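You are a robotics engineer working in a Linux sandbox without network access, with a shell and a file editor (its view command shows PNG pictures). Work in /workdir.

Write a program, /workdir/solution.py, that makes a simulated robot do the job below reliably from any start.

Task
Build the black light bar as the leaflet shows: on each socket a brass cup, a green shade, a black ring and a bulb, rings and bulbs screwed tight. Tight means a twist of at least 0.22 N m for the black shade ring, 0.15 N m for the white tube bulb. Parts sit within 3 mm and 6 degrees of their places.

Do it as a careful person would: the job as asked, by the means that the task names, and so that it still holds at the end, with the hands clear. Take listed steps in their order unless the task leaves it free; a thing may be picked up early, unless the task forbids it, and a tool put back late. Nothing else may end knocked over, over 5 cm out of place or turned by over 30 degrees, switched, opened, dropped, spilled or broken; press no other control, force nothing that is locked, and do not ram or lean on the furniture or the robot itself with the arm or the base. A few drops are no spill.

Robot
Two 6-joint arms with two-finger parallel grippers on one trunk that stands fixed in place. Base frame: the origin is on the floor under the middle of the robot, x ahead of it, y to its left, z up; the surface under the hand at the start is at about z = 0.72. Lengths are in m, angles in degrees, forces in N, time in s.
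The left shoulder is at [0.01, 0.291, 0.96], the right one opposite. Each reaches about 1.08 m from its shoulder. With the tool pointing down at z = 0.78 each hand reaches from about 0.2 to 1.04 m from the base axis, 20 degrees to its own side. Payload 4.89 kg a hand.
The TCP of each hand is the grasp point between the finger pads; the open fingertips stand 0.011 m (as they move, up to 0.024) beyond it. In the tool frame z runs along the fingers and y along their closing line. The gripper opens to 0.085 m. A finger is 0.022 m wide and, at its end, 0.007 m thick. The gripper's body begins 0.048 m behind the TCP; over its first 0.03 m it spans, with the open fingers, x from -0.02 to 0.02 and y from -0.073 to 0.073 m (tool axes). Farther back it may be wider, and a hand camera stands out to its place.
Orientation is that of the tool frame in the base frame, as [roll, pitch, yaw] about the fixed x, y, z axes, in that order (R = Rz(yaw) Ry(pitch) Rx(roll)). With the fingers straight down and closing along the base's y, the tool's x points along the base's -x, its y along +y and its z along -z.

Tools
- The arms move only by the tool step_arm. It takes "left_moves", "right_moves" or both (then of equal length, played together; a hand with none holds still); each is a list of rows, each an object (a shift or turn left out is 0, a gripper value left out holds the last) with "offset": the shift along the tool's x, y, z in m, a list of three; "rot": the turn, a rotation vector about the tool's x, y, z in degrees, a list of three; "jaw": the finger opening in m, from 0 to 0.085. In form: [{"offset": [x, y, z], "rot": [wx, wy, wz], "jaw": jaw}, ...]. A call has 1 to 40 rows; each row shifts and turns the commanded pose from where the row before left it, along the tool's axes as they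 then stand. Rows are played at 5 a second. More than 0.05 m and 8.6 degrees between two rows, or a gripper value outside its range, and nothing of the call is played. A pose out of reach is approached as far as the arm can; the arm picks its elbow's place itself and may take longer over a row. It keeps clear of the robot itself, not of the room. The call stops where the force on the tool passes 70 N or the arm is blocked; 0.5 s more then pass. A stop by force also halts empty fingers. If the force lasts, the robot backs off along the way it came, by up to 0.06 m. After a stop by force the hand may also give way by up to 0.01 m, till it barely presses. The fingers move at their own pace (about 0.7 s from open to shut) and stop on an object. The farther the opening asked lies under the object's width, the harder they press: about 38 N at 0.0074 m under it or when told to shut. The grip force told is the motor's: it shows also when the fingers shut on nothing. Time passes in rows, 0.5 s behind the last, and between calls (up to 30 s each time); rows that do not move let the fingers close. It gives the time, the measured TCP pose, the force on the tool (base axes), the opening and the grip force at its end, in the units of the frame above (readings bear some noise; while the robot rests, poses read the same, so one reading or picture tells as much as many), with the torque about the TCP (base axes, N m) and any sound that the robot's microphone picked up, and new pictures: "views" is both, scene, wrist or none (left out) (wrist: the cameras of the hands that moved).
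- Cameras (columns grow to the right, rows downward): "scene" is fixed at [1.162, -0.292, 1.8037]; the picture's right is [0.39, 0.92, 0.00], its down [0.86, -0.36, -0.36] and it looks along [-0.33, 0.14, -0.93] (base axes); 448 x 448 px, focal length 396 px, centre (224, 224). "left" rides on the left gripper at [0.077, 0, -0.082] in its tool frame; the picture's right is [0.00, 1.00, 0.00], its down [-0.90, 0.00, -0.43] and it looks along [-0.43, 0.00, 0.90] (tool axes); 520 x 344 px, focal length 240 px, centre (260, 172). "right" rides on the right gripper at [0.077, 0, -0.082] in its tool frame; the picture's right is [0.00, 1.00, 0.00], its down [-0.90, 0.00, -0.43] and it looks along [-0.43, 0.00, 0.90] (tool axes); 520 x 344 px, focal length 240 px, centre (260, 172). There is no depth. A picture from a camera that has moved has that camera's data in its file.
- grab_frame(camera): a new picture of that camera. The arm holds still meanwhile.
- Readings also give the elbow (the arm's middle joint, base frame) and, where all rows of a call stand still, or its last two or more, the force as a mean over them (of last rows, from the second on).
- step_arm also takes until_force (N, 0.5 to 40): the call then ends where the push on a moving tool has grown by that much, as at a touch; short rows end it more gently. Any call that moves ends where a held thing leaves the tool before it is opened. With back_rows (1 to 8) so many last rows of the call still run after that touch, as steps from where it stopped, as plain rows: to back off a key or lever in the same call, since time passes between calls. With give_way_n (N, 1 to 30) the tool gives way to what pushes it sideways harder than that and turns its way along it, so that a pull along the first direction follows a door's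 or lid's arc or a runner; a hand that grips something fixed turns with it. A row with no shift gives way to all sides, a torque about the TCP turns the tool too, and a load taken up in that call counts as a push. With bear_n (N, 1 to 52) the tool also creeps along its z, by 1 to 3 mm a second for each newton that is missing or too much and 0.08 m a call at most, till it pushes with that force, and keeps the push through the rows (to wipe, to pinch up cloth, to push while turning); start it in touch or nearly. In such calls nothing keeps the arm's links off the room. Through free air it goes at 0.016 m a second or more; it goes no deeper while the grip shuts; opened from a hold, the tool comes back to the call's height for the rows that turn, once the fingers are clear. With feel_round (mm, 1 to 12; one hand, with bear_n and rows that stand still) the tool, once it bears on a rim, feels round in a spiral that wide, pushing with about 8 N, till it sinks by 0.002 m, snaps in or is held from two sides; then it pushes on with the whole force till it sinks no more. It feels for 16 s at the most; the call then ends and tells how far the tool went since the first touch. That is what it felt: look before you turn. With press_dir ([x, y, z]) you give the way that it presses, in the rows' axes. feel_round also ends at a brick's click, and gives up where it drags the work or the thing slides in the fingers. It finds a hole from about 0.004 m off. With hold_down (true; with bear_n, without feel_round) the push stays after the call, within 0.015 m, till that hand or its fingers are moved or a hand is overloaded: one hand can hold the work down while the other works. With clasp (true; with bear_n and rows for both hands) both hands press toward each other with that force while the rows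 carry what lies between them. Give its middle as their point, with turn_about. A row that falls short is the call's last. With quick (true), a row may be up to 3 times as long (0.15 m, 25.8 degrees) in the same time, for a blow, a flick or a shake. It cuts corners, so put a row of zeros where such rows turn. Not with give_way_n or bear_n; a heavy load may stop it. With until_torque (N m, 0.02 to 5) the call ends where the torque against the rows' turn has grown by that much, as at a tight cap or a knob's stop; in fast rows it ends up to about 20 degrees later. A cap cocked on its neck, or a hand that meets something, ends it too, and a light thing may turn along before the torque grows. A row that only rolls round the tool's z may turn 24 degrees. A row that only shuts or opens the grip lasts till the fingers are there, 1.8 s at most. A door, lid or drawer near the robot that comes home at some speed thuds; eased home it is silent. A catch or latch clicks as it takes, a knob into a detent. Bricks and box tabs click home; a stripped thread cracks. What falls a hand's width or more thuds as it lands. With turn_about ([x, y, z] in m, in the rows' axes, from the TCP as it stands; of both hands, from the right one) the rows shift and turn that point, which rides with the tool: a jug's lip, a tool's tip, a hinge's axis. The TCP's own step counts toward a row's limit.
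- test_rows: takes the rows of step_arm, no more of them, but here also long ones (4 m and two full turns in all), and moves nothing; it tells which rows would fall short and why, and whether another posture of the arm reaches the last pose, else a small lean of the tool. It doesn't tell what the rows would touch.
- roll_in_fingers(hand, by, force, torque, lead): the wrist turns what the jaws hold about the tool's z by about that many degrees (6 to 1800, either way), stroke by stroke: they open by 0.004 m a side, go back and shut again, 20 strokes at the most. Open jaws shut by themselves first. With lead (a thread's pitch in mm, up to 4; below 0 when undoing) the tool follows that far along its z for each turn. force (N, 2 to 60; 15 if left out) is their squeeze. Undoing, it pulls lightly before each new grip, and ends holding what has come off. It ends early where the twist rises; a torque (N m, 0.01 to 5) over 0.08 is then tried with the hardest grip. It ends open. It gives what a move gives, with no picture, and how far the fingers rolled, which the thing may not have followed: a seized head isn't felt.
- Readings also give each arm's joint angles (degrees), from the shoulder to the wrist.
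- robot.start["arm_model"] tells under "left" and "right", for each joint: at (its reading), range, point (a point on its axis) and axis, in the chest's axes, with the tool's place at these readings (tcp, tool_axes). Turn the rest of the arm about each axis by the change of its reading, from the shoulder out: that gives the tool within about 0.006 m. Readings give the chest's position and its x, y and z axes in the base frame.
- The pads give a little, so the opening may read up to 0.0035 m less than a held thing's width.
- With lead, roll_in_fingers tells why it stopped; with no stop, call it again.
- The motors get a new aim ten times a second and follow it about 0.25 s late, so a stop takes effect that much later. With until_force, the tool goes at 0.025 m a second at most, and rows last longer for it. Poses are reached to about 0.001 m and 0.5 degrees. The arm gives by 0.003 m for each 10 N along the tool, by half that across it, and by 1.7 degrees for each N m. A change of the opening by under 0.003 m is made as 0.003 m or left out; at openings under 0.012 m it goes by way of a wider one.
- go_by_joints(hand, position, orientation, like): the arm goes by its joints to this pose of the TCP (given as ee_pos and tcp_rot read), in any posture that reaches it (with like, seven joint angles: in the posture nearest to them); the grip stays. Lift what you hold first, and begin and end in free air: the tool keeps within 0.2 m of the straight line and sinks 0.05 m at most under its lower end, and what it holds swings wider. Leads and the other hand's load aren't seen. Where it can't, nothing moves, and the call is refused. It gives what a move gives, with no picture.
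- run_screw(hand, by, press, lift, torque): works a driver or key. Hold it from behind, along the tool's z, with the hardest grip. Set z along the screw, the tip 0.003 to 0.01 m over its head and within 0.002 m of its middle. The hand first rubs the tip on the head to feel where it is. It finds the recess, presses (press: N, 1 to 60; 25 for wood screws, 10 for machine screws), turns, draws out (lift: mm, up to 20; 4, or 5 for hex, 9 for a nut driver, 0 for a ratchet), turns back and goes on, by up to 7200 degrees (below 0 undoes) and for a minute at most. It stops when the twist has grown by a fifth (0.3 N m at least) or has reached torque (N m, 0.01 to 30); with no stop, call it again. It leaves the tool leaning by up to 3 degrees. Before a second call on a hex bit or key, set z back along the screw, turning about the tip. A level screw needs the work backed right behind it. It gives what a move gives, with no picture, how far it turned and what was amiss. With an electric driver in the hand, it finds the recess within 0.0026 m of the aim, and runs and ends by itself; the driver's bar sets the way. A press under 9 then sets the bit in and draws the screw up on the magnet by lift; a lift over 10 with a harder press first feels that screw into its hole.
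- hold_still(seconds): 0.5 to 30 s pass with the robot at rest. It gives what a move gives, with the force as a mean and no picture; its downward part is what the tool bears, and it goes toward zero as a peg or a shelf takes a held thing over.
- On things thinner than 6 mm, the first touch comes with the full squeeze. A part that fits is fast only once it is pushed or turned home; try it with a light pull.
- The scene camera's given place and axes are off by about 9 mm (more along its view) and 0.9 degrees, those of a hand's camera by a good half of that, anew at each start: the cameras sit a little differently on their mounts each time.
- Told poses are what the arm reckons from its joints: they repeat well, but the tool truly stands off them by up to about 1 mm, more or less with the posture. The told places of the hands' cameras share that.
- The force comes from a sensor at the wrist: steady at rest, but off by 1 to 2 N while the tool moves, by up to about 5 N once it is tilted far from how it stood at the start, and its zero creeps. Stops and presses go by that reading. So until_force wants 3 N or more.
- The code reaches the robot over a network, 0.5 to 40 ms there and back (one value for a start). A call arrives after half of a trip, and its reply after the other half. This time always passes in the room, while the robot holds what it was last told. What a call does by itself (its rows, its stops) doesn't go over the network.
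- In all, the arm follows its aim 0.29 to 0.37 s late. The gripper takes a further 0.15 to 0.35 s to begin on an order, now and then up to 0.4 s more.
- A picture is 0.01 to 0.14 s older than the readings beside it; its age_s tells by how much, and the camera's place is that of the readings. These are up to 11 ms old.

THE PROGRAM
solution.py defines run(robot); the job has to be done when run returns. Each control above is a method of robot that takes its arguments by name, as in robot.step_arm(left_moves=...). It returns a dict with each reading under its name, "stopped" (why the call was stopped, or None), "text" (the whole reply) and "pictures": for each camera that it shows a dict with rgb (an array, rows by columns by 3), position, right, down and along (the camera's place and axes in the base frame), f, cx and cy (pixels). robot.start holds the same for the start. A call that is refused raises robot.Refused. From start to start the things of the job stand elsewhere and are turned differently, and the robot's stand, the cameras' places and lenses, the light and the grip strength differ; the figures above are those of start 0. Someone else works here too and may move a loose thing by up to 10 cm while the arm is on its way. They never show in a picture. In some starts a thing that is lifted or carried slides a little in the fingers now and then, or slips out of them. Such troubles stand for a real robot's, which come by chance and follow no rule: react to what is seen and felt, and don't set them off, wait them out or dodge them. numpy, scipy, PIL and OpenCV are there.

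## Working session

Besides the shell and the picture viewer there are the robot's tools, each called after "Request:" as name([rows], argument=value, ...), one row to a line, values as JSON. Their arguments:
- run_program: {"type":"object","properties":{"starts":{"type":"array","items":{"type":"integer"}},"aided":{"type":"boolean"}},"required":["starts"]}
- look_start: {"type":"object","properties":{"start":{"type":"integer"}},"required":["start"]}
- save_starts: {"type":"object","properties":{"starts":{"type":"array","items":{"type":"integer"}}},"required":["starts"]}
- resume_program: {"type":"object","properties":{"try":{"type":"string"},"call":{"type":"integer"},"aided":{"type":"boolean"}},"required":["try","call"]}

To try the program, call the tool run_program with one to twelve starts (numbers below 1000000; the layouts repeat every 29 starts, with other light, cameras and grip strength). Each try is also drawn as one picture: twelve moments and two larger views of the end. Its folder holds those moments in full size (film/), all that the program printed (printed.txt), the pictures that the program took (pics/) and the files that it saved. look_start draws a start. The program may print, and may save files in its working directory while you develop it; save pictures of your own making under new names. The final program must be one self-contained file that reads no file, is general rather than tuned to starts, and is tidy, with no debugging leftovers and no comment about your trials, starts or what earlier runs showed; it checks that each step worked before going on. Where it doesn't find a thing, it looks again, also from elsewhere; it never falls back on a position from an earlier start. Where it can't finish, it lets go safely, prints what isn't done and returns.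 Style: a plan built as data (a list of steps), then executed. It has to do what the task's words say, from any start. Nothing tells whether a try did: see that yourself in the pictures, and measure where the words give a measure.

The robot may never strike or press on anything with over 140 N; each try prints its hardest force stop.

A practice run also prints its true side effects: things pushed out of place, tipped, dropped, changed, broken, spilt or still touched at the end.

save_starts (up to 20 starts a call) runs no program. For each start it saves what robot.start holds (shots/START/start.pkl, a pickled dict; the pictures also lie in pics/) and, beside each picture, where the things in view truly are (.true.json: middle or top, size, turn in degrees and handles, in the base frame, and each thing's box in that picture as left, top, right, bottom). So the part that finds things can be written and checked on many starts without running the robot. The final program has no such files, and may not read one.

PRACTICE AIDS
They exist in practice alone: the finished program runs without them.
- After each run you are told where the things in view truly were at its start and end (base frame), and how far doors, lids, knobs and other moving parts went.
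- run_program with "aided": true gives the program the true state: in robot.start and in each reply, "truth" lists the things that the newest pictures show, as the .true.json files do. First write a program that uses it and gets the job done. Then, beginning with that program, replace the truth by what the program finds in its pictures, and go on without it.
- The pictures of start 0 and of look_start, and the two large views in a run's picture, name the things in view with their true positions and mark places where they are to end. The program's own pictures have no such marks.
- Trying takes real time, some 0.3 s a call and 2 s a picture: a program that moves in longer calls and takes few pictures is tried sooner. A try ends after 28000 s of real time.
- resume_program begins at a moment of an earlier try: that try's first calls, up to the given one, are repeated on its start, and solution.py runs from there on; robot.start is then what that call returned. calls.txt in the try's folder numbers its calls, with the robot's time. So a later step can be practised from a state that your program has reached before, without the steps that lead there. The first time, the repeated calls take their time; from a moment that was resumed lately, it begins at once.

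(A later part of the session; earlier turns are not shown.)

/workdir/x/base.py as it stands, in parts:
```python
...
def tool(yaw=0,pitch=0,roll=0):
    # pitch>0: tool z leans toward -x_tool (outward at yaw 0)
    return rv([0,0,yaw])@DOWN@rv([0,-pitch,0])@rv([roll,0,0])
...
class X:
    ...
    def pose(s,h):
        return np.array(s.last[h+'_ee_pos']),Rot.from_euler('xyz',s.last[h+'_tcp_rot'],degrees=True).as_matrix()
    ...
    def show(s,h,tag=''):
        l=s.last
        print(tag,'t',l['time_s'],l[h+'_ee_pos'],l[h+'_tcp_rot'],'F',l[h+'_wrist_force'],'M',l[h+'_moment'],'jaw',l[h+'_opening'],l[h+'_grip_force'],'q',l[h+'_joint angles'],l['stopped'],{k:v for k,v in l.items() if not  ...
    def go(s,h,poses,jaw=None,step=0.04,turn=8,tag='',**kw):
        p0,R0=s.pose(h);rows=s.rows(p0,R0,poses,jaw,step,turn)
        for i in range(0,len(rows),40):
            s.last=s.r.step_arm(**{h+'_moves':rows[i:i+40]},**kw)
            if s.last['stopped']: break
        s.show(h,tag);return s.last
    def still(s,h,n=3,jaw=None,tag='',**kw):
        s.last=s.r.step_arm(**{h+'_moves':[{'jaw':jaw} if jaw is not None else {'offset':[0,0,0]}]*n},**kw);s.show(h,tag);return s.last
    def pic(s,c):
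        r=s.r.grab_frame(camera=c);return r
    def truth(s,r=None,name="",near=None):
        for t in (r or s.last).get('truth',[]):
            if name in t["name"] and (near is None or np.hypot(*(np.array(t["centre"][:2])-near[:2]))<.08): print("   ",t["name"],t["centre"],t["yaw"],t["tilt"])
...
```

View /workdir/v/a.png

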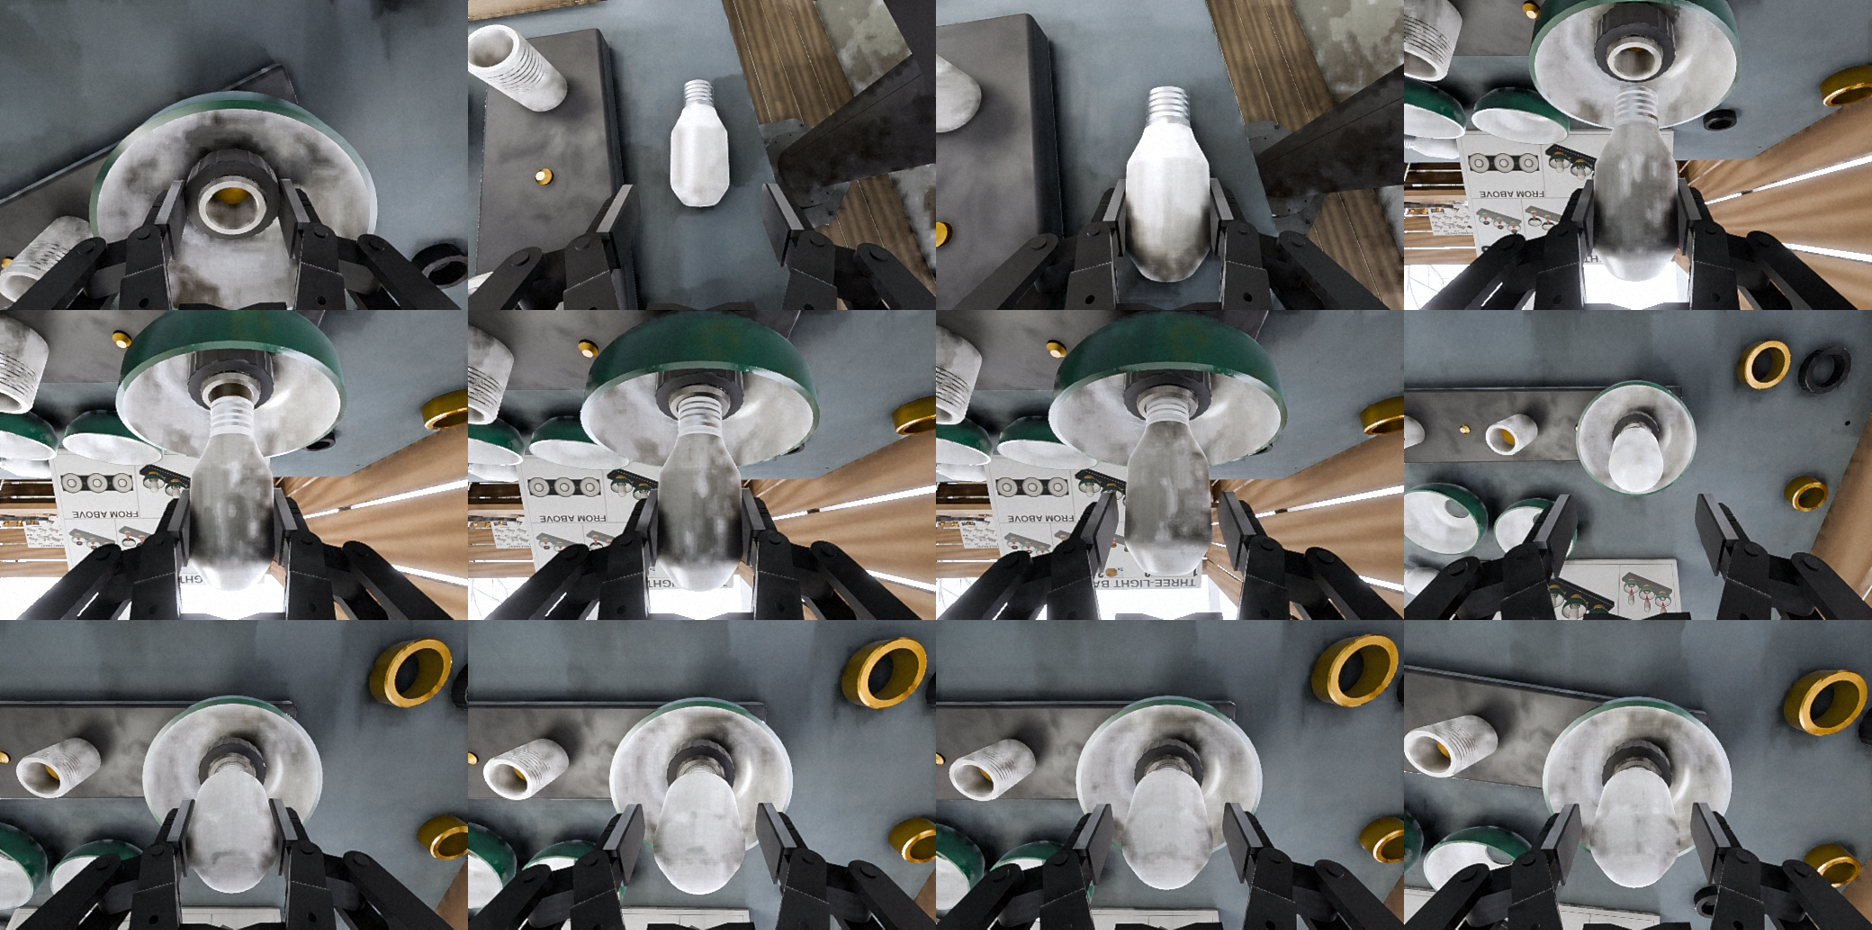

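```bash
cd /workdir; cat > x/e4.py <<'E'
def run(robot):
    x=X(robot);h='left';T=tool();S=np.array([.4995,.26])
    x.last=robot.hold_still(seconds=.5);print(x.last['text'])
    p,R=x.pose(h);bulb=p[2]>.83;name='bulb' if bulb else 'ring'
    x.go(h,[(np.r_[S,.852 if bulb else .799],tool(-15))]);x.still(h,3)
    x.still(h,1,jaw=.0415 if bulb else .0515)
    for k in range(22):
        x.last=robot.step_arm(left_moves=[{'rot':[0,0,-2 if k<5 else 2]},{'rot':[0,0,0]},{'rot':[0,0,0]},{'rot':[0,0,0]}],views='wrist')
        if k==0: print(x.last['text'])
        tr={t['name']:t for t in x.last['truth'] if np.hypot(*(np.array(t['centre'][:2])-S))<.16 and t['centre'][2]>.75}
        ex=[l for l in x.last['text'].split('\n') if 'sound' in l or 'mean' in l and 'left' in l]
        M=[x.last['left_moment'][2]]+[robot.step_arm(left_moves=[{'rot':[0,0,0]}])['left_moment'][2] for _ in range(4)]
        print(x.last['left_tcp_rot'][2],x.last['left_grip_force'],M,round(np.mean(M),2),[(n[-5:],t['yaw']) for n,t in tr.items()],ex)
E
cat x/base.py x/e4.py > solution.py
```

```text
(no output)
```

Request:
resume_program(try="runs/005_start12", call=27, aided=true)

```text
start 12: the program ran to its end; ended at 243 s after 114 calls; force stops 0; side effects: lb ring2 is still touched; picture: runs/007_start12/film.png
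truly, at the start (base frame, m): brass socket cup middle [0.617, 0.534, 0.733], turned -30.0 degrees; green enamel shade middle [0.676, 0.253, 0.742], turned 176.0 degrees; brass socket cup middle [0.427, 0.419, 0.733], turned -97.0 degrees; green enamel shade middle [0.674, 0.097, 0.742], turned -89.0 degrees; brass socket cup middle [0.387, 0.282, 0.733], turned -36.0 degrees; green enamel shade middle [0.643, -0.045, 0.742], turned -90.0 degrees; black shade ring middle [0.721, 0.407, 0.728], turned -113.0 degrees; white tube bulb middle [0.38, 0.029, 0.742], turned 163.0 degrees; black shade ring middle [0.434, 0.503, 0.728], turned 170.0 degrees; white tube bulb middle [0.454, -0.297, 0.742], turned -164.0 degrees; black shade ring middle [0.623, 0.383, 0.728], turned 68.0 degrees; white tube bulb middle [0.793, -0.149, 0.742], turned 128.0 degrees; bulb block middle [0.57, -0.19, 0.732], turned -90.0 degrees; black light bar middle [0.5, 0.11, 0.757], turned -90.0 degrees; short notched divider middle [0.485, -0.435, 0.748], turned -90.0 degrees; leaflet middle [0.863, 0.124, 0.853], turned -91.0 degrees
truly, at the end (base frame, m): brass socket cup middle [0.617, 0.534, 0.733], turned -30.0 degrees; green enamel shade middle [0.5, 0.261, 0.793], turned 173.0 degrees; brass socket cup middle [0.427, 0.419, 0.733], turned -97.0 degrees; green enamel shade middle [0.674, 0.097, 0.742], turned -89.0 degrees; brass socket cup middle [0.499, 0.26, 0.758], turned -38.0 degrees; green enamel shade middle [0.643, -0.045, 0.742], turned -90.0 degrees; black shade ring middle [0.721, 0.407, 0.728], turned -113.0 degrees; white tube bulb middle [0.38, 0.029, 0.742], turned 163.0 degrees; white tube bulb middle [0.454, -0.297, 0.742], turned -164.0 degrees; black shade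 ring middle [0.5, 0.26, 0.782], turned 54.0 degrees; white tube bulb middle [0.793, -0.149, 0.742], turned 128.0 degrees; black light bar middle [0.499, 0.11, 0.757], turned -90.0 degrees; bulb block middle [0.57, -0.19, 0.732], turned -90.0 degrees; leaflet middle [0.863, 0.124, 0.853], turned -91.0 degrees; short notched divider middle [0.485, -0.435, 0.748], turned -90.0 degrees; walnut cup peg middle [0.636, -0.46, 0.759], turned -90.0 degrees
 ('t cup', -36.0), (' ring', 66.0), ('t bar', -90.0)] ['left_mean force: [-0.06, -0.26, 0.0]']
169.2 17.3 [0.24, 0.12, 0.1, 0.09, 0.08] 0.13 [('shade', 176.0), ('t cup', -36.0), (' ring', 64.0), ('t bar', -90.0)] ['left_mean force: [-0.04, -0.3, 0.19]']
167.4 16.5 [0.23, 0.17, 0.11, 0.02, 0.16] 0.14 [('shade', 176.0), ('t cup', -36.0), (' ring', 62.0), ('t bar', -90.0)] ['left_mean force: [-0.32, -0.23, 0.02]']
165.2 17.0 [0.33, 0.26, 0.25, 0.25, 0.25] 0.27 [('shade', 176.0), ('t cup', -36.0), (' ring', 60.0), ('t bar', -90.0)] ['left_mean force: [-0.31, -0.48, 0.2]']
163.4 17.1 [0.06, 0.4, -0.02, 0.2, -0.04] 0.12 [('shade', 175.0), ('t cup', -36.0), (' ring', 59.0), ('t bar', -90.0)] ['left_mean force: [-0.44, -0.38, 0.0]']
161.7 17.0 [0.41, 0.09, 0.04, 0.2, 0.11] 0.17 [('shade', 175.0), ('t cup', -37.0), (' ring', 58.0), ('t bar', -90.0)] ['left_mean force: [-0.07, -0.68, 0.06]']
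159.6 17.9 [0.4, 0.44, 0.08, 0.4, 0.02] 0.27 [('shade', 175.0), ('t cup', -37.0), (' ring', 57.0), ('t bar', -90.0)] ['left_mean force: [-0.06, -0.62, 0.33]']
157.7 18.7 [0.34, 0.52, 0.14, 0.34, 0.03] 0.27 [('shade', 174.0), ('t cup', -37.0), (' ring', 56.0), ('t bar', -90.0)] ['left_mean force: [-0.23, -0.72, -0.19]']
155.9 19.8 [0.46, 0.24, 0.5, 0.36, 0.15] 0.34 [('shade', 174.0), ('t cup', -37.0), (' ring', 56.0), ('t bar', -90.0)] ['left_mean force: [0.1, -0.81, 0.08]']
153.7 20.2 [0.31, 0.21, 0.36, 0.44, 0.06] 0.28 [('shade', 174.0), ('t cup', -37.0), (' ring', 55.0), ('t bar', -90.0)] ['left_mean force: [-0.16, -0.58, 0.25]']
151.9 20.7 [0.37, 0.15, 0.14, -0.01, 0.11] 0.15 [('shade', 173.0), ('t cup', -38.0), (' ring', 55.0), ('t bar', -90.0)] ['left_mean force: [-0.22, -0.38, 0.0]']
149.6 21.6 [0.28, 0.46, 0.28, 0.0, 0.11] 0.23 [('shade', 173.0), ('t cup', -38.0), (' ring', 54.0), ('t bar', -90.0)] ['left_mean force: [-0.16, -0.55, 0.23]']
147.8 21.9 [0.37, 0.16, 0.09, 0.4, -0.04] 0.2 [('shade', 173.0), ('t cup', -38.0), (' ring', 54.0), ('t bar', -90.0)] ['left_mean force: [-0.07, -0.4, 0.01]']
145.4 18.3 [0.36, 0.35, -0.1, 0.4, 0.21] 0.24 [('shade', 173.0), ('t cup', -38.0), (' ring', 54.0), ('t bar', -90.0)] ['left_mean force: [-0.38, -0.34, 0.42]']
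143.5 17.6 [0.09, 0.25, 0.21, -0.04, -0.16] 0.07 [('shade', 173.0), ('t cup', -38.0), (' ring', 54.0), ('t bar', -90.0)] ['left_mean force: [-0.14, -0.65, 0.06]']
141.5 18.4 [0.4, 0.12, -0.09, -0.18, 0.12] 0.07 [('shade', 173.0), ('t cup', -38.0), (' ring', 54.0), ('t bar', -90.0)] ['left_mean force: [-0.02, -0.71, 0.03]']
```

Request:
resume_program(try="runs/006_start12", call=60, aided=true)

```text
start 12: the program ran to its end; ended at 405 s after 114 calls; force stops 0; side effects: lb bulb0 is still touched; picture: runs/008_start12/film.png
truly, at the start (base frame, m): brass socket cup middle [0.617, 0.534, 0.733], turned -30.0 degrees; green enamel shade middle [0.676, 0.253, 0.742], turned 176.0 degrees; brass socket cup middle [0.427, 0.419, 0.733], turned -97.0 degrees; green enamel shade middle [0.674, 0.097, 0.742], turned -89.0 degrees; brass socket cup middle [0.387, 0.282, 0.733], turned -36.0 degrees; green enamel shade middle [0.643, -0.045, 0.742], turned -90.0 degrees; black shade ring middle [0.721, 0.407, 0.728], turned -113.0 degrees; white tube bulb middle [0.38, 0.029, 0.742], turned 163.0 degrees; black shade ring middle [0.434, 0.503, 0.728], turned 170.0 degrees; white tube bulb middle [0.454, -0.297, 0.742], turned -164.0 degrees; black shade ring middle [0.623, 0.383, 0.728], turned 68.0 degrees; white tube bulb middle [0.793, -0.149, 0.742], turned 128.0 degrees; bulb block middle [0.57, -0.19, 0.732], turned -90.0 degrees; black light bar middle [0.5, 0.11, 0.757], turned -90.0 degrees; short notched divider middle [0.485, -0.435, 0.748], turned -90.0 degrees; leaflet middle [0.863, 0.124, 0.853], turned -91.0 degrees
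truly, at the end (base frame, m): brass socket cup middle [0.617, 0.534, 0.733], turned -30.0 degrees; green enamel shade middle [0.501, 0.261, 0.793], turned 174.0 degrees; brass socket cup middle [0.427, 0.419, 0.733], turned -97.0 degrees; green enamel shade middle [0.674, 0.097, 0.742], turned -89.0 degrees; brass socket cup middle [0.499, 0.26, 0.758], turned -37.0 degrees; green enamel shade middle [0.643, -0.045, 0.742], turned -90.0 degrees; black shade ring middle [0.721, 0.407, 0.728], turned -113.0 degrees; white tube bulb middle [0.5, 0.26, 0.823], turned 157.0 degrees; black shade ring middle [0.434, 0.503, 0.728], turned 170.0 degrees; white tube bulb middle [0.454, -0.297, 0.742], turned -164.0 degrees; black shade ring middle [0.5, 0.26, 0.782], turned 53.0 degrees; white tube bulb middle [0.793, -0.149, 0.742], turned 128.0 degrees; black light bar middle [0.5, 0.11, 0.757], turned -90.0 degrees; bulb block middle [0.57, -0.19, 0.732], turned -90.0 degrees; leaflet middle [0.863, 0.124, 0.853], turned -91.0 degrees; short notched divider middle [0.485, -0.435, 0.748], turned -90.0 degrees
 2.55]']
167.7 17.5 [0.25, 0.25, 0.22, 0.24, 0.2] 0.23 [('shade', 174.0), ('t cup', -37.0), (' bulb', 165.0), (' ring', 53.0), ('t bar', -90.0)] ['left_mean force: [-0.27, 0.28, 2.32]']
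165.5 17.6 [0.28, 0.29, 0.26, 0.28, 0.28] 0.28 [('shade', 174.0), ('t cup', -37.0), (' bulb', 163.0), (' ring', 53.0), ('t bar', -90.0)] ['left_mean force: [-0.37, 0.07, 2.47]']
163.3 17.8 [0.27, 0.25, 0.26, 0.23, 0.23] 0.25 [('shade', 174.0), ('t cup', -37.0), (' bulb', 161.0), (' ring', 53.0), ('t bar', -90.0)] ['left_mean force: [-0.36, 0.39, 2.7]']
161.5 18.3 [0.29, 0.26, 0.28, 0.24, 0.23] 0.26 [('shade', 174.0), ('t cup', -37.0), (' bulb', 159.0), (' ring', 53.0), ('t bar', -90.0)] ['left_mean force: [-0.2, 0.52, 2.65]']
159.7 18.1 [0.25, 0.25, 0.22, 0.26, 0.21] 0.24 [('shade', 174.0), ('t cup', -37.0), (' bulb', 157.0), (' ring', 53.0), ('t bar', -90.0)] ['left_mean force: [0.35, 0.07, -0.04]']
158.1 18.0 [0.54, 0.57, 0.5, 0.5, 0.41] 0.5 [('shade', 174.0), ('t cup', -37.0), (' bulb', 157.0), (' ring', 53.0), ('t bar', -90.0)] ['left_mean force: [0.51, -0.43, -0.18]']
155.8 17.9 [0.55, 0.55, 0.46, 0.54, 0.46] 0.51 [('shade', 174.0), ('t cup', -37.0), (' bulb', 157.0), (' ring', 53.0), ('t bar', -90.0)] ['left_mean force: [0.21, -0.39, -0.37]']
154.0 17.1 [0.51, 0.5, 0.43, 0.49, 0.36] 0.46 [('shade', 174.0), ('t cup', -37.0), (' bulb', 157.0), (' ring', 53.0), ('t bar', -90.0)] ['left_mean force: [0.08, -0.47, -0.12]']
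151.8 16.9 [0.45, 0.43, 0.39, 0.42, 0.36] 0.41 [('shade', 174.0), ('t cup', -37.0), (' bulb', 157.0), (' ring', 53.0), ('t bar', -90.0)] ['left_mean force: [-0.1, -0.43, 0.09]']
149.7 16.9 [0.36, 0.34, 0.35, 0.31, 0.33] 0.34 [('shade', 174.0), ('t cup', -37.0), (' bulb', 157.0), (' ring', 53.0), ('t bar', -90.0)] ['left_mean force: [-0.02, -0.38, -0.13]']
147.5 18.0 [0.33, 0.34, 0.38, 0.35, 0.29] 0.34 [('shade', 174.0), ('t cup', -37.0), (' bulb', 157.0), (' ring', 53.0), ('t bar', -90.0)] ['left_mean force: [0.0, -0.39, -0.06]']
145.8 17.4 [0.54, 0.52, 0.48, 0.43, 0.47] 0.49 [('shade', 174.0), ('t cup', -37.0), (' bulb', 157.0), (' ring', 53.0), ('t bar', -90.0)] ['left_mean force: [-0.02, -0.67, 2.39]']
144.2 17.5 [0.63, 0.55, 0.48, 0.47, 0.45] 0.52 [('shade', 174.0), ('t cup', -37.0), (' bulb', 157.0), (' ring', 53.0), ('t bar', -90.0)] ['left_mean force: [0.11, -0.33, -0.04]']
142.3 18.2 [0.7, 0.7, 0.69, 0.72, 0.62] 0.69 [('shade', 174.0), ('t cup', -37.0), (' bulb', 157.0), (' ring', 53.0), ('t bar', -90.0)] ['left_mean force: [0.08, -0.83, -0.32]']
```

```bash
cd /workdir; for r in 007 008; do grep -v "^left_\|^right_\|^chest" runs/${r}_start12/printed.txt | sed "s/('shade[^)]*), //; s/('t cup[^)]*), //; s/, ('t bar[^)]*)//"| cut -c1-170 | head -19; done
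```

```text
time_s: 131.3
 t 132.1 [0.4998, 0.2598, 0.799] [-179.8, 0.1, 164.8] F [0.0, 0.0, 0.2] M [0.02, 0.01, 0.01] jaw 0.0671 0.1 q [3.3, 17.5, 0.0, 128.3, 145.9, 89.8, -12.0] None {}
 t 133.4 [0.4998, 0.2598, 0.7991] [-179.9, 0.1, 164.8] F [-0.2, 0.0, 0.2] M [0.02, -0.02, 0.01] jaw 0.0671 0.1 q [3.3, 17.5, 0.0, 128.3, 145.9, 89.8, -12.0] None {}
 t 134.6 [0.4997, 0.2597, 0.7992] [-179.8, 0.1, 164.7] F [-0.7, 1.5, 1.1] M [-0.33, 0.03, 0.15] jaw 0.0532 16.5 q [3.2, 17.5, 0.0, 128.3, 145.9, 89.7, -12.0] None {}
time_s: 136.1
left joints allow a turn about the tool's z of: [160.0, -180.0]
166.4 16.9 [-0.14, -0.1, 0.03, 0.07, -0.05] -0.04 [(' ring', 61.0)] ['left_mean force: [0.12, 0.4, 0.13]']
168.5 17.5 [-0.24, -0.06, -0.02, 0.01, -0.04] -0.07 [(' ring', 63.0)] ['left_mean force: [-0.06, 0.25, 0.28]']
170.4 16.9 [-0.18, -0.13, -0.1, -0.1, -0.03] -0.11 [(' ring', 65.0)] ['left_mean force: [-0.01, 0.47, -0.02]']
172.6 16.3 [-0.12, -0.09, -0.08, -0.06, -0.06] -0.08 [(' ring', 67.0)] ['left_mean force: [0.0, 0.58, -0.18]']
174.6 16.6 [-0.07, -0.06, -0.03, -0.03, -0.03] -0.04 [(' ring', 69.0)] ['left_mean force: [-0.17, 0.36, -0.18]']
173.2 16.9 [0.07, 0.05, 0.04, 0.04, 0.01] 0.04 [(' ring', 68.0)] ['left_mean force: [-0.07, -0.02, 0.05]']
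171.3 17.1 [0.14, 0.11, 0.08, 0.07, 0.06] 0.09 [(' ring', 66.0)] ['left_mean force: [-0.06, -0.26, 0.0]']
169.2 17.3 [0.24, 0.12, 0.1, 0.09, 0.08] 0.13 [(' ring', 64.0)] ['left_mean force: [-0.04, -0.3, 0.19]']
167.4 16.5 [0.23, 0.17, 0.11, 0.02, 0.16] 0.14 [(' ring', 62.0)] ['left_mean force: [-0.32, -0.23, 0.02]']
165.2 17.0 [0.33, 0.26, 0.25, 0.25, 0.25] 0.27 [(' ring', 60.0)] ['left_mean force: [-0.31, -0.48, 0.2]']
163.4 17.1 [0.06, 0.4, -0.02, 0.2, -0.04] 0.12 [(' ring', 59.0)] ['left_mean force: [-0.44, -0.38, 0.0]']
161.7 17.0 [0.41, 0.09, 0.04, 0.2, 0.11] 0.17 [(' ring', 58.0)] ['left_mean force: [-0.07, -0.68, 0.06]']
159.6 17.9 [0.4, 0.44, 0.08, 0.4, 0.02] 0.27 [(' ring', 57.0)] ['left_mean force: [-0.06, -0.62, 0.33]']
time_s: 292.8
 t 294.1 [0.4993, 0.2592, 0.8524] [179.8, 0.0, 165.0] F [-0.2, -0.2, -0.2] M [0.0, -0.03, -0.01] jaw 0.0649 0.1 q [3.6, 10.5, 0.0, 125.8, 136.3, 90.2, -11.5] None {}
 t 295.3 [0.4994, 0.2593, 0.8525] [179.8, 0.0, 165.1] F [-0.2, -0.2, -0.4] M [0.01, -0.03, -0.01] jaw 0.0649 0.1 q [3.6, 10.5, 0.0, 125.8, 136.3, 90.2, -11.4] None {}
 t 296.8 [0.4997, 0.2602, 0.8526] [179.8, 0.1, 165.1] F [-0.6, 0.0, 2.3] M [0.24, -0.03, 0.01] jaw 0.0449 17.3 q [3.4, 10.5, 0.0, 125.8, 136.4, 90.1, -11.5] None {}
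time_s: 298.2
left joints allow a turn about the tool's z of: [160.0, -180.0]
166.4 17.2 [-0.27, -0.28, -0.23, -0.27, -0.22] -0.25 [(' bulb', 164.0), (' ring', 52.0)] ['left_mean force: [-0.41, 0.35, 2.58]']
168.5 17.3 [-0.25, -0.24, -0.23, -0.25, -0.22] -0.24 [(' bulb', 166.0), (' ring', 52.0)] ['left_mean force: [-0.25, 0.55, 2.27]']
170.6 18.0 [-0.23, -0.23, -0.24, -0.23, -0.22] -0.23 [(' bulb', 168.0), (' ring', 53.0)] ['left_mean force: [-0.4, 0.57, 2.64]']
172.4 17.7 [-0.21, -0.21, -0.21, -0.17, -0.18] -0.2 [(' bulb', 170.0), (' ring', 53.0)] ['left_mean force: [-0.24, 0.67, 2.76]']
174.6 17.5 [-0.18, -0.19, -0.18, -0.18, -0.16] -0.18 [(' bulb', 172.0), (' ring', 53.0)] ['left_mean force: [-0.28, 0.45, 2.58]']
173.5 17.7 [0.21, 0.19, 0.19, 0.18, 0.19] 0.19 [(' bulb', 171.0), (' ring', 53.0)] ['left_mean force: [-0.28, 0.33, 2.54]']
171.6 18.0 [0.22, 0.23, 0.21, 0.22, 0.2] 0.22 [(' bulb', 169.0), (' ring', 53.0)] ['left_mean force: [-0.26, 0.24, 2.37]']
169.4 17.7 [0.23, 0.21, 0.22, 0.18, 0.2] 0.21 [(' bulb', 167.0), (' ring', 53.0)] ['left_mean force: [-0.26, 0.09, 2.55]']
167.7 17.5 [0.25, 0.25, 0.22, 0.24, 0.2] 0.23 [(' bulb', 165.0), (' ring', 53.0)] ['left_mean force: [-0.27, 0.28, 2.32]']
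165.5 17.6 [0.28, 0.29, 0.26, 0.28, 0.28] 0.28 [(' bulb', 163.0), (' ring', 53.0)] ['left_mean force: [-0.37, 0.07, 2.47]']
163.3 17.8 [0.27, 0.25, 0.26, 0.23, 0.23] 0.25 [(' bulb', 161.0), (' ring', 53.0)] ['left_mean force: [-0.36, 0.39, 2.7]']
161.5 18.3 [0.29, 0.26, 0.28, 0.24, 0.23] 0.26 [(' bulb', 159.0), (' ring', 53.0)] ['left_mean force: [-0.2, 0.52, 2.65]']
159.7 18.1 [0.25, 0.25, 0.22, 0.26, 0.21] 0.24 [(' bulb', 157.0), (' ring', 53.0)] ['left_mean force: [0.35, 0.07, -0.04]']
```

```bash
cd /workdir; cat > x/e5.py <<'E'
def run(robot):
    x=X(robot);h='left';T=tool();S=np.array([.4998,.26])
    x.last=robot.hold_still(seconds=.5)
    p,R=x.pose(h);bulb=p[2]>.83;name='bulb' if bulb else 'ring'
    x.still(h,1,jaw=.066)
    R=tool(0,5);c=np.r_[S,.853 if bulb else .793]
    x.go(h,[(c-(0.005 if bulb else .016)*R[:,2],R)]);x.still(h,3)
    for by,tq in [(900,.3),(720,.3),(720,.45),(720,.6),(720,.9),(720,1.5)]:
        x.last=robot.roll_in_fingers(hand=h,by=by,force=15,torque=tq,lead=3.6 if bulb else 3);x.show(h,f'roll {tq}')
        r=x.pic(h);x.truth(r,name=name,near=S);x.truth(r,name='bar')
E
cat x/base.py x/e5.py > solution.py; cat runs/006_start12/calls.txt | tail -16 | tr '\n' ';'
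```

```text
47 173.9 s step_arm;48 174.7 s step_arm;49 176.4 s step_arm;50 177.7 s step_arm;51 178.9 s step_arm;52 181.2 s step_arm;53 185.1 s step_arm;54 186.5 s step_arm;55 216.8 s roll_in_fingers;56 216.9 s grab_frame;57 250.2 s roll_in_fingers;58 250.2 s grab_frame;59 291.7 s roll_in_fingers;60 291.8 s grab_frame;61 304.4 s roll_in_fingers;62 304.5 s grab_frame;
```

Request:
resume_program(try="runs/005_start12", call=23, aided=true)

```text
start 12: the program ran to its end; ended at 223 s after 16 calls; force stops 0; side effects: none; picture: runs/009_start12/film.png
truly, at the start (base frame, m): brass socket cup middle [0.617, 0.534, 0.733], turned -30.0 degrees; green enamel shade middle [0.676, 0.253, 0.742], turned 176.0 degrees; brass socket cup middle [0.427, 0.419, 0.733], turned -97.0 degrees; green enamel shade middle [0.674, 0.097, 0.742], turned -89.0 degrees; brass socket cup middle [0.387, 0.282, 0.733], turned -36.0 degrees; green enamel shade middle [0.643, -0.045, 0.742], turned -90.0 degrees; black shade ring middle [0.721, 0.407, 0.728], turned -113.0 degrees; white tube bulb middle [0.38, 0.029, 0.742], turned 163.0 degrees; black shade ring middle [0.434, 0.503, 0.728], turned 170.0 degrees; white tube bulb middle [0.454, -0.297, 0.742], turned -164.0 degrees; black shade ring middle [0.623, 0.383, 0.728], turned 68.0 degrees; white tube bulb middle [0.793, -0.149, 0.742], turned 128.0 degrees; bulb block middle [0.57, -0.19, 0.732], turned -90.0 degrees; black light bar middle [0.5, 0.11, 0.757], turned -90.0 degrees; short notched divider middle [0.485, -0.435, 0.748], turned -90.0 degrees; leaflet middle [0.863, 0.124, 0.853], turned -91.0 degrees
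truly, at the end (base frame, m): brass socket cup middle [0.617, 0.534, 0.733], turned -30.0 degrees; green enamel shade middle [0.502, 0.266, 0.793], turned 175.0 degrees; brass socket cup middle [0.427, 0.419, 0.733], turned -97.0 degrees; green enamel shade middle [0.674, 0.097, 0.742], turned -89.0 degrees; brass socket cup middle [0.501, 0.265, 0.758], turned -37.0 degrees; green enamel shade middle [0.643, -0.045, 0.742], turned -90.0 degrees; black shade ring middle [0.721, 0.407, 0.728], turned -113.0 degrees; white tube bulb middle [0.38, 0.029, 0.742], turned 163.0 degrees; black shade ring middle [0.434, 0.503, 0.728], turned 170.0 degrees; white tube bulb middle [0.454, -0.297, 0.742], turned -164.0 degrees; black shade ring middle [0.502, 0.266, 0.782], turned 48.0 degrees; white tube bulb middle [0.793, -0.149, 0.742], turned 128.0 degrees; black light bar middle [0.499, 0.116, 0.757], turned -91.0 degrees; bulb block middle [0.57, -0.19, 0.732], turned -90.0 degrees; leaflet middle [0.863, 0.124, 0.853], turned -91.0 degrees; short notched divider middle [0.485, -0.435, 0.748], turned -90.0 degrees
9, 0.2604, 0.8106] [180.0, 0.1, -180.0] F [0.2, 0.0, 0.6] M [0.01, 0.02, 0.01] jaw 0.066 0.1 q [3.3, 15.9, 0.0, 127.9, 143.9, 90.0, 3.3] None {}
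 t 41.4 [0.4988, 0.2596, 0.8097] [-179.9, 4.7, -180.0] F [0.1, 0.3, 0.2] M [-0.04, 0.02, -0.01] jaw 0.066 0.1 q [3.6, 15.3, 0.0, 131.2, 151.3, 90.2, 3.6] None {}
 t 42.6 [0.4988, 0.2596, 0.8096] [-179.9, 4.7, -180.0] F [-0.1, 0.3, -0.1] M [-0.05, -0.01, -0.01] jaw 0.066 0.0 q [3.5, 15.3, 0.0, 131.2, 151.3, 90.2, 3.6] None {}
roll 0.3 t 108.6 [0.4983, 0.2602, 0.8036] [179.9, 5.1, 179.6] F [0.0, 0.5, 0.2] M [-0.08, 0.02, -0.01] jaw 0.0671 0.1 q [3.5, 16.1, 0.0, 131.8, 153.0, 90.4, 3.1] None {'fingers rolled': 900.0, 'strokes': 7}
    black shade ring [0.5, 0.26, 0.784] -105.0 0
    black light bar [0.5, 0.11, 0.757] -90.0 0
roll 0.3 t 134.5 [0.4975, 0.2605, 0.8032] [179.0, 4.7, 164.2] F [-0.2, 0.4, -0.2] M [-0.06, -0.02, 0.01] jaw 0.0664 0.0 q [3.3, 16.1, 0.0, 131.8, 152.8, 90.0, -12.4] the twist at the wrist rose to the torque asked for {'fingers rolled': 172.0, 'strokes': 4}
    black shade ring [0.5, 0.26, 0.782] 58.0 0
    black light bar [0.5, 0.11, 0.757] -90.0 0
roll 0.45 t 146.6 [0.4975, 0.2605, 0.8031] [178.7, 4.6, 162.6] F [-0.1, 0.3, 0.3] M [-0.05, 0.01, 0.0] jaw 0.0664 0.0 q [3.4, 16.2, 0.0, 131.7, 152.7, 90.2, -13.9] the twist at the wrist rose to the torque asked for {'fingers rolled': 0.0, 'strokes': 2}
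    black shade ring [0.5, 0.26, 0.782] 56.0 0
    black light bar [0.5, 0.11, 0.757] -90.0 0
roll 0.6 t 159.0 [0.4977, 0.2604, 0.803] [178.5, 4.4, 160.9] F [0.2, 0.1, -0.2] M [-0.04, 0.04, -0.02] jaw 0.0664 0.1 q [3.5, 16.3, 0.0, 131.6, 152.5, 90.3, -15.6] the twist at the wrist rose to the torque asked for {'fingers rolled': 0.0, 'strokes': 2}
    black shade ring [0.5, 0.26, 0.782] 54.0 0
    black light bar [0.5, 0.11, 0.757] -90.0 0
roll 0.9 t 171.9 [0.4971, 0.2608, 0.8031] [178.1, 4.1, 156.6] F [0.0, 0.1, -0.2] M [-0.02, 0.0, -0.01] jaw 0.0664 0.1 q [3.5, 16.1, 0.0, 131.6, 152.3, 90.4, -19.9] the twist at the wrist rose to the torque asked for {'fingers rolled': 0.0, 'strokes': 2}
    black shade ring [0.5, 0.26, 0.782] 52.0 0
    black light bar [0.5, 0.11, 0.757] -90.0 0
roll 1.5 t 223.2 [0.4928, 0.2593, 0.8195] [-177.1, 4.4, -154.2] F [0.4, 0.0, -0.3] M [-0.01, 0.06, -0.01] jaw 0.0 29.6 q [3.3, 13.1, 0.0, 132.2, 150.6, 89.6, 29.0] the grip shut on nothing {'fingers rolled': 131.0, 'strokes': 3}
    black shade ring [0.502, 0.266, 0.782] 48.0 0
    black light bar [0.499, 0.116, 0.757] -91.0 0
```

Request:
resume_program(try="runs/006_start12", call=53, aided=true)

```text
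start 12: the program ran to its end; ended at 377 s after 16 calls; force stops 0; side effects: lb bulb0 is still touched; picture: runs/010_start12/film.png
truly, at the start (base frame, m): brass socket cup middle [0.617, 0.534, 0.733], turned -30.0 degrees; green enamel shade middle [0.676, 0.253, 0.742], turned 176.0 degrees; brass socket cup middle [0.427, 0.419, 0.733], turned -97.0 degrees; green enamel shade middle [0.674, 0.097, 0.742], turned -89.0 degrees; brass socket cup middle [0.387, 0.282, 0.733], turned -36.0 degrees; green enamel shade middle [0.643, -0.045, 0.742], turned -90.0 degrees; black shade ring middle [0.721, 0.407, 0.728], turned -113.0 degrees; white tube bulb middle [0.38, 0.029, 0.742], turned 163.0 degrees; black shade ring middle [0.434, 0.503, 0.728], turned 170.0 degrees; white tube bulb middle [0.454, -0.297, 0.742], turned -164.0 degrees; black shade ring middle [0.623, 0.383, 0.728], turned 68.0 degrees; white tube bulb middle [0.793, -0.149, 0.742], turned 128.0 degrees; bulb block middle [0.57, -0.19, 0.732], turned -90.0 degrees; black light bar middle [0.5, 0.11, 0.757], turned -90.0 degrees; short notched divider middle [0.485, -0.435, 0.748], turned -90.0 degrees; leaflet middle [0.863, 0.124, 0.853], turned -91.0 degrees
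truly, at the end (base frame, m): brass socket cup middle [0.617, 0.534, 0.733], turned -30.0 degrees; green enamel shade middle [0.525, 0.24, 0.793], turned 169.0 degrees; green enamel shade middle [0.674, 0.097, 0.742], turned -89.0 degrees; brass socket cup middle [0.523, 0.239, 0.758], turned -43.0 degrees; green enamel shade middle [0.643, -0.045, 0.742], turned -90.0 degrees; black shade ring middle [0.721, 0.407, 0.728], turned -113.0 degrees; white tube bulb middle [0.524, 0.24, 0.823], turned 152.0 degrees; white tube bulb middle [0.454, -0.297, 0.742], turned -164.0 degrees; black shade ring middle [0.524, 0.24, 0.782], turned 47.0 degrees; white tube bulb middle [0.793, -0.149, 0.742], turned 128.0 degrees; black light bar middle [0.509, 0.09, 0.757], turned -96.0 degrees; bulb block middle [0.57, -0.19, 0.732], turned -90.0 degrees; leaflet middle [0.863, 0.124, 0.853], turned -91.0 degrees; short notched divider middle [0.485, -0.435, 0.748], turned -90.0 degrees; walnut cup peg middle [0.636, -0.46, 0.759], turned -90.0 degrees
 t 187.6 [0.4999, 0.2601, 0.8601] [-179.7, 0.1, -179.9] F [0.0, -0.3, -0.2] M [0.02, -0.01, 0.0] jaw 0.066 0.1 q [3.2, 9.5, 0.0, 125.4, 135.1, 89.7, 3.3] None {}
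 t 188.4 [0.4991, 0.2599, 0.8581] [179.9, 4.8, -179.9] F [-0.3, 0.3, 0.5] M [-0.05, -0.02, 0.0] jaw 0.0656 0.0 q [3.6, 8.7, 0.0, 128.9, 142.3, 90.4, 3.7] None {}
 t 189.7 [0.4992, 0.2599, 0.8581] [179.9, 4.8, -179.9] F [0.0, 0.0, 0.4] M [0.0, 0.02, 0.01] jaw 0.0656 0.0 q [3.6, 8.7, 0.0, 128.9, 142.3, 90.4, 3.7] None {}
roll 0.3 t 258.9 [0.4987, 0.2601, 0.8532] [-179.6, 5.7, 178.8] F [0.2, 0.5, -0.1] M [-0.05, 0.04, -0.02] jaw 0.066 0.1 q [3.2, 8.9, 0.0, 130.1, 144.7, 89.8, 2.1] None {'fingers rolled': 900.0, 'strokes': 7}
    white tube bulb [0.5, 0.26, 0.825] -52.0 0
    black light bar [0.5, 0.11, 0.757] -90.0 0
roll 0.3 t 279.2 [0.4973, 0.2634, 0.8551] [174.6, 0.9, 90.9] F [-0.1, 0.2, -0.6] M [-0.02, -0.02, -0.01] jaw 0.0656 0.2 q [2.6, 8.4, 0.0, 130.1, 144.0, 89.5, -86.4] the twist at the wrist rose to the torque asked for {'fingers rolled': 102.0, 'strokes': 3}
    white tube bulb [0.5, 0.26, 0.824] 159.0 0
    black light bar [0.5, 0.11, 0.757] -90.0 0
roll 0.45 t 293.0 [0.4982, 0.2639, 0.8561] [175.7, 0.7, 86.5] F [0.1, 0.2, -0.3] M [-0.03, 0.02, 0.0] jaw 0.0664 0.0 q [2.5, 8.5, 0.0, 129.3, 142.1, 89.3, -90.9] the twist at the wrist rose to the torque asked for {'fingers rolled': 0.0, 'strokes': 2}
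    white tube bulb [0.5, 0.26, 0.824] 160.0 0
    black light bar [0.5, 0.11, 0.757] -90.0 0
roll 0.6 t 307.9 [0.499, 0.2637, 0.8564] [175.6, 0.7, 78.6] F [0.0, -0.1, -0.1] M [0.02, 0.0, -0.01] jaw 0.066 0.0 q [2.1, 8.5, 0.0, 129.2, 142.0, 88.6, -99.2] the twist at the wrist rose to the torque asked for {'fingers rolled': 5.0, 'strokes': 2}
    white tube bulb [0.5, 0.26, 0.824] 160.0 0
    black light bar [0.5, 0.11, 0.757] -90.0 0
roll 0.9 t 321.6 [0.4993, 0.2636, 0.8574] [177.0, 1.1, 69.6] F [0.2, -0.1, -0.3] M [0.01, 0.04, 0.01] jaw 0.0669 0.1 q [1.8, 8.8, 0.0, 127.9, 139.2, 88.0, -108.5] the twist at the wrist rose to the torque asked for {'fingers rolled': 5.0, 'strokes': 2}
    white tube bulb [0.5, 0.26, 0.824] 161.0 0
    black light bar [0.5, 0.11, 0.757] -90.0 0
roll 1.5 t 376.6 [0.4993, 0.2644, 0.861] [-179.4, 3.0, 139.9] F [-0.7, 0.5, 0.1] M [0.01, -0.01, 0.01] jaw 0.0 29.9 q [1.6, 8.4, 0.0, 127.4, 137.8, 87.7, -38.5] the grip shut on nothing {'fingers rolled': 348.0, 'strokes': 3}
    white tube bulb [0.524, 0.24, 0.823] 152.0 0
    black light bar [0.509, 0.09, 0.757] -96.0 0
```

```bash
cd /workdir; cat > x/e6.py <<'E'
def run(robot):
    x=X(robot);h='left';T=tool()
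    x.last=robot.hold_still(seconds=.5)
    p0,R=x.pose(h);w=x.last['left_opening']
    kind='shade' if w<.01 else 'bulb' if w<.05 else 'cup' if p0[2]<.845 else 'ring'
    S,ztop={'cup':([.5,.26],.8205),'shade':([.5,.3205],.8465),'ring':([.4997,.26],.8215),'bulb':([.4968,.2603],.8685)}[kind]
    S=np.array(S);print(kind)
    def rep(tag):
        p,_=x.pose(h);l=x.last
        print(f'{tag:8s}',np.round((p-np.r_[S,ztop])*1000,1),l['left_wrist_force'],'t',l['time_s'],(l['stopped'] or '')[:90],{k:v for k,v in l.items() if not k.startswith(('left','right','chest','pictures','text','truth','time_s','stopped'))})
    x.show=lambda *a:None
    for d in [(0,0),(.7,0),(0,-.7),(-1.4,0),(0,1.4),(2,-1),(-2.5,-2.5),(3.5,0)]:
        P=S+np.array(d)/1000;print(d)
        x.go(h,[(np.r_[P,ztop+.006],R)]);x.go(h,[(np.r_[P,ztop+.004],R)])
        x.go(h,[(np.r_[P,ztop-.009],R)],step=.002,until_force=6);rep('touch')
        p,_=x.pose(h)
        if x.last['stopped']:
            x.last=robot.step_arm(left_moves=[{'offset':[0,0,0]}]*5,bear_n=8,feel_round=5,press_dir=(R.T@[0,0,-1]).tolist());rep('feel')
        p,_=x.pose(h)
        x.go(h,[(np.r_[p[:2],ztop+.008],R)],step=.01)
    r=x.pic(h);x.truth(r,name='bar');x.truth(r,name=kind,near=S)
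E
cat x/base.py x/e6.py > solution.py
```

```text
(no output)
```

Request:
resume_program(try="runs/005_start12", call=4, aided=true)

```text
start 12: the program ran to its end; ended at 89 s after 39 calls; force stops 0; side effects: lb cup2 is still touched; picture: runs/011_start12/film.png
truly, at the start (base frame, m): brass socket cup middle [0.617, 0.534, 0.733], turned -30.0 degrees; green enamel shade middle [0.676, 0.253, 0.742], turned 176.0 degrees; brass socket cup middle [0.427, 0.419, 0.733], turned -97.0 degrees; green enamel shade middle [0.674, 0.097, 0.742], turned -89.0 degrees; brass socket cup middle [0.387, 0.282, 0.733], turned -36.0 degrees; green enamel shade middle [0.643, -0.045, 0.742], turned -90.0 degrees; black shade ring middle [0.721, 0.407, 0.728], turned -113.0 degrees; white tube bulb middle [0.38, 0.029, 0.742], turned 163.0 degrees; black shade ring middle [0.434, 0.503, 0.728], turned 170.0 degrees; white tube bulb middle [0.454, -0.297, 0.742], turned -164.0 degrees; black shade ring middle [0.623, 0.383, 0.728], turned 68.0 degrees; white tube bulb middle [0.793, -0.149, 0.742], turned 128.0 degrees; bulb block middle [0.57, -0.19, 0.732], turned -90.0 degrees; black light bar middle [0.5, 0.11, 0.757], turned -90.0 degrees; short notched divider middle [0.485, -0.435, 0.748], turned -90.0 degrees; leaflet middle [0.863, 0.124, 0.853], turned -91.0 degrees
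truly, at the end (base frame, m): brass socket cup middle [0.617, 0.534, 0.733], turned -30.0 degrees; green enamel shade middle [0.676, 0.253, 0.742], turned 176.0 degrees; brass socket cup middle [0.427, 0.419, 0.733], turned -97.0 degrees; green enamel shade middle [0.674, 0.097, 0.742], turned -89.0 degrees; brass socket cup middle [0.499, 0.26, 0.816], turned -38.0 degrees; green enamel shade middle [0.643, -0.045, 0.742], turned -90.0 degrees; black shade ring middle [0.721, 0.407, 0.728], turned -113.0 degrees; white tube bulb middle [0.38, 0.029, 0.742], turned 163.0 degrees; white tube bulb middle [0.454, -0.297, 0.742], turned -164.0 degrees; black shade ring middle [0.623, 0.383, 0.728], turned 68.0 degrees; white tube bulb middle [0.793, -0.149, 0.742], turned 128.0 degrees; black light bar middle [0.5, 0.11, 0.757], turned -90.0 degrees; bulb block middle [0.57, -0.19, 0.732], turned -90.0 degrees; leaflet middle [0.863, 0.124, 0.853], turned -91.0 degrees; short notched divider middle [0.485, -0.435, 0.748], turned -90.0 degrees; walnut cup peg middle [0.636, -0.46, 0.759], turned -90.0 degrees
cup
(0, 0)
touch    [-0.1  0.3 -8.9] [0.3, 0.5, -0.6] t 13.0  {}
(0.7, 0)
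touch    [ 0.9  0.3 -8.3] [-0.1, 0.3, -0.2] t 17.8  {}
(0, -0.7)
touch    [ 0.  -0.7 -2.5] [-0.5, -0.2, 0.5] t 22.2 stopped in row 6 (left hand): the force on the tool changed by as much as was asked; the c {}
feel     [  0.4  -0.4 -49.5] [0.0, -0.2, 0.8] t 28.5 stopped in row 5 (left hand): it sank and bears again, or is held from two sides; the comm {'the left tool went since the first touch': [0.0005, 0.0005, -0.0468]}
(-1.4, 0)
touch    [-0.7 -0.2 -2.8] [0.3, -0.1, 0.7] t 33.8 stopped in row 6 (left hand): the force on the tool changed by as much as was asked; the c {}
feel     [  1.1  -0.5 -49.5] [-0.1, 0.2, 0.0] t 40.6 stopped in row 5 (left hand): it sank and bears again, or is held from two sides; the comm {'the left tool went since the first touch': [0.0021, -0.0001, -0.0467]}
(0, 1.4)
touch    [-0.4  1.7 -2.6] [0.2, 0.1, 0.6] t 45.9 stopped in row 6 (left hand): the force on the tool changed by as much as was asked; the c {}
feel     [  0.    0.4 -49.4] [0.0, -0.1, 0.9] t 53.0 stopped in row 5 (left hand): it sank and bears again, or is held from two sides; the comm {'the left tool went since the first touch': [0.0003, -0.0012, -0.0468]}
(2, -1)
touch    [ 2.2 -0.3 -9.1] [-2.1, 1.1, 0.8] t 58.6  {}
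(-2.5, -2.5)
touch    [-3.  -2.6 -0.4] [0.3, -0.1, 0.9] t 63.0 stopped in row 5 (left hand): the force on the tool changed by as much as was asked; the c {}
feel     [  1.1  -0.4 -49.6] [-0.2, 0.2, 1.3] t 73.7 stopped in row 5 (left hand): it sank and bears again, or is held from two sides; the comm {'the left tool went since the first touch': [0.0041, 0.0025, -0.0489]}
(3.5, 0)
touch    [ 3.1 -0.1 -2.9] [-0.1, 0.2, 0.0] t 79.1 stopped in row 7 (left hand): the force on the tool changed by as much as was asked; the c {}
feel     [  0.3   0.1 -49.9] [0.7, 0.0, 1.1] t 86.9 stopped in row 5 (left hand): it sank and bears again, or is held from two sides; the comm {'the left tool went since the first touch': [-0.003, 0.0, -0.0469]}
    black light bar [0.5, 0.11, 0.757] -90.0 0
    brass socket cup [0.499, 0.26, 0.816] -38.0 0
```

Request:
resume_program(try="runs/005_start12", call=13, aided=true)

```text
start 12: the program ran to its end; ended at 90 s after 37 calls; force stops 0; side effects: lb shade0 is still touched; picture: runs/012_start12/film.png
truly, at the start (base frame, m): brass socket cup middle [0.617, 0.534, 0.733], turned -30.0 degrees; green enamel shade middle [0.676, 0.253, 0.742], turned 176.0 degrees; brass socket cup middle [0.427, 0.419, 0.733], turned -97.0 degrees; green enamel shade middle [0.674, 0.097, 0.742], turned -89.0 degrees; brass socket cup middle [0.387, 0.282, 0.733], turned -36.0 degrees; green enamel shade middle [0.643, -0.045, 0.742], turned -90.0 degrees; black shade ring middle [0.721, 0.407, 0.728], turned -113.0 degrees; white tube bulb middle [0.38, 0.029, 0.742], turned 163.0 degrees; black shade ring middle [0.434, 0.503, 0.728], turned 170.0 degrees; white tube bulb middle [0.454, -0.297, 0.742], turned -164.0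 degrees; black shade ring middle [0.623, 0.383, 0.728], turned 68.0 degrees; white tube bulb middle [0.793, -0.149, 0.742], turned 128.0 degrees; bulb block middle [0.57, -0.19, 0.732], turned -90.0 degrees; black light bar middle [0.5, 0.11, 0.757], turned -90.0 degrees; short notched divider middle [0.485, -0.435, 0.748], turned -90.0 degrees; leaflet middle [0.863, 0.124, 0.853], turned -91.0 degrees
truly, at the end (base frame, m): brass socket cup middle [0.617, 0.534, 0.733], turned -30.0 degrees; green enamel shade middle [0.503, 0.262, 0.824], turned 175.0 degrees; brass socket cup middle [0.427, 0.419, 0.733], turned -97.0 degrees; green enamel shade middle [0.674, 0.097, 0.742], turned -89.0 degrees; brass socket cup middle [0.499, 0.259, 0.758], turned -36.0 degrees; green enamel shade middle [0.643, -0.045, 0.742], turned -90.0 degrees; black shade ring middle [0.721, 0.407, 0.728], turned -113.0 degrees; white tube bulb middle [0.38, 0.029, 0.742], turned 163.0 degrees; black shade ring middle [0.434, 0.503, 0.728], turned 170.0 degrees; white tube bulb middle [0.454, -0.297, 0.742], turned -164.0 degrees; black shade ring middle [0.623, 0.383, 0.728], turned 68.0 degrees; white tube bulb middle [0.793, -0.149, 0.742], turned 128.0 degrees; black light bar middle [0.5, 0.11, 0.757], turned -90.0 degrees; bulb block middle [0.57, -0.19, 0.732], turned -90.0 degrees; leaflet middle [0.863, 0.124, 0.853], turned -91.0 degrees; short notched divider middle [0.485, -0.435, 0.748], turned -90.0 degrees
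shade
(0, 0)
touch    [ 0.2  0.6 -9.4] [0.1, -0.1, -0.6] t 26.5  {}
(0.7, 0)
touch    [ 0.9 -0.1 -9.1] [0.2, -0.2, -1.2] t 31.3  {}
(0, -0.7)
touch    [-0.3 -0.6 -8.7] [-0.2, 0.1, -1.0] t 36.1  {}
(-1.4, 0)
touch    [-1.1  0.1 -8.3] [0.6, -0.3, -0.4] t 40.9  {}
(0, 1.4)
touch    [-0.1  0.9 -9. ] [0.8, -1.8, -0.7] t 45.7  {}
(2, -1)
touch    [ 2.3 -1.1 -2.7] [0.6, 0.4, 0.3] t 50.2 stopped in row 6 (left hand): the force on the tool changed by as much as was asked; the c {}
feel     [  0.   -1.7 -24.1] [-0.6, -0.1, 1.2] t 56.2 stopped in row 5 (left hand): it sank and bears again, or is held from two sides; the comm {'the left tool went since the first touch': [-0.0021, -0.0008, -0.0211]}
(-2.5, -2.5)
touch    [-1.9 -2.9 -0.9] [0.1, 0.5, 0.9] t 61.0 stopped in row 5 (left hand): the force on the tool changed by as much as was asked; the c {}
feel     [  1.6  -1.  -24.3] [0.1, -0.3, 1.5] t 77.8 stopped in row 5 (left hand): it sank and bears again, or is held from two sides; the comm {'the left tool went since the first touch': [0.0038, 0.0015, -0.0231]}
(3.5, 0)
touch    [ 4.2  0.2 -1.4] [0.2, -0.6, -0.8] t 82.7 stopped in row 6 (left hand): the force on the tool changed by as much as was asked; the c {}
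feel     [  3.5   1.5 -26.8] [-0.3, 0.7, 2.2] t 88.7 stopped in row 5 (left hand): it sank and bears again, or is held from two sides; the comm {'the left tool went since the first touch': [-0.001, 0.0009, -0.024]}
    black light bar [0.5, 0.11, 0.757] -90.0 0
    green enamel shade [0.503, 0.262, 0.824] 175.0 2
```

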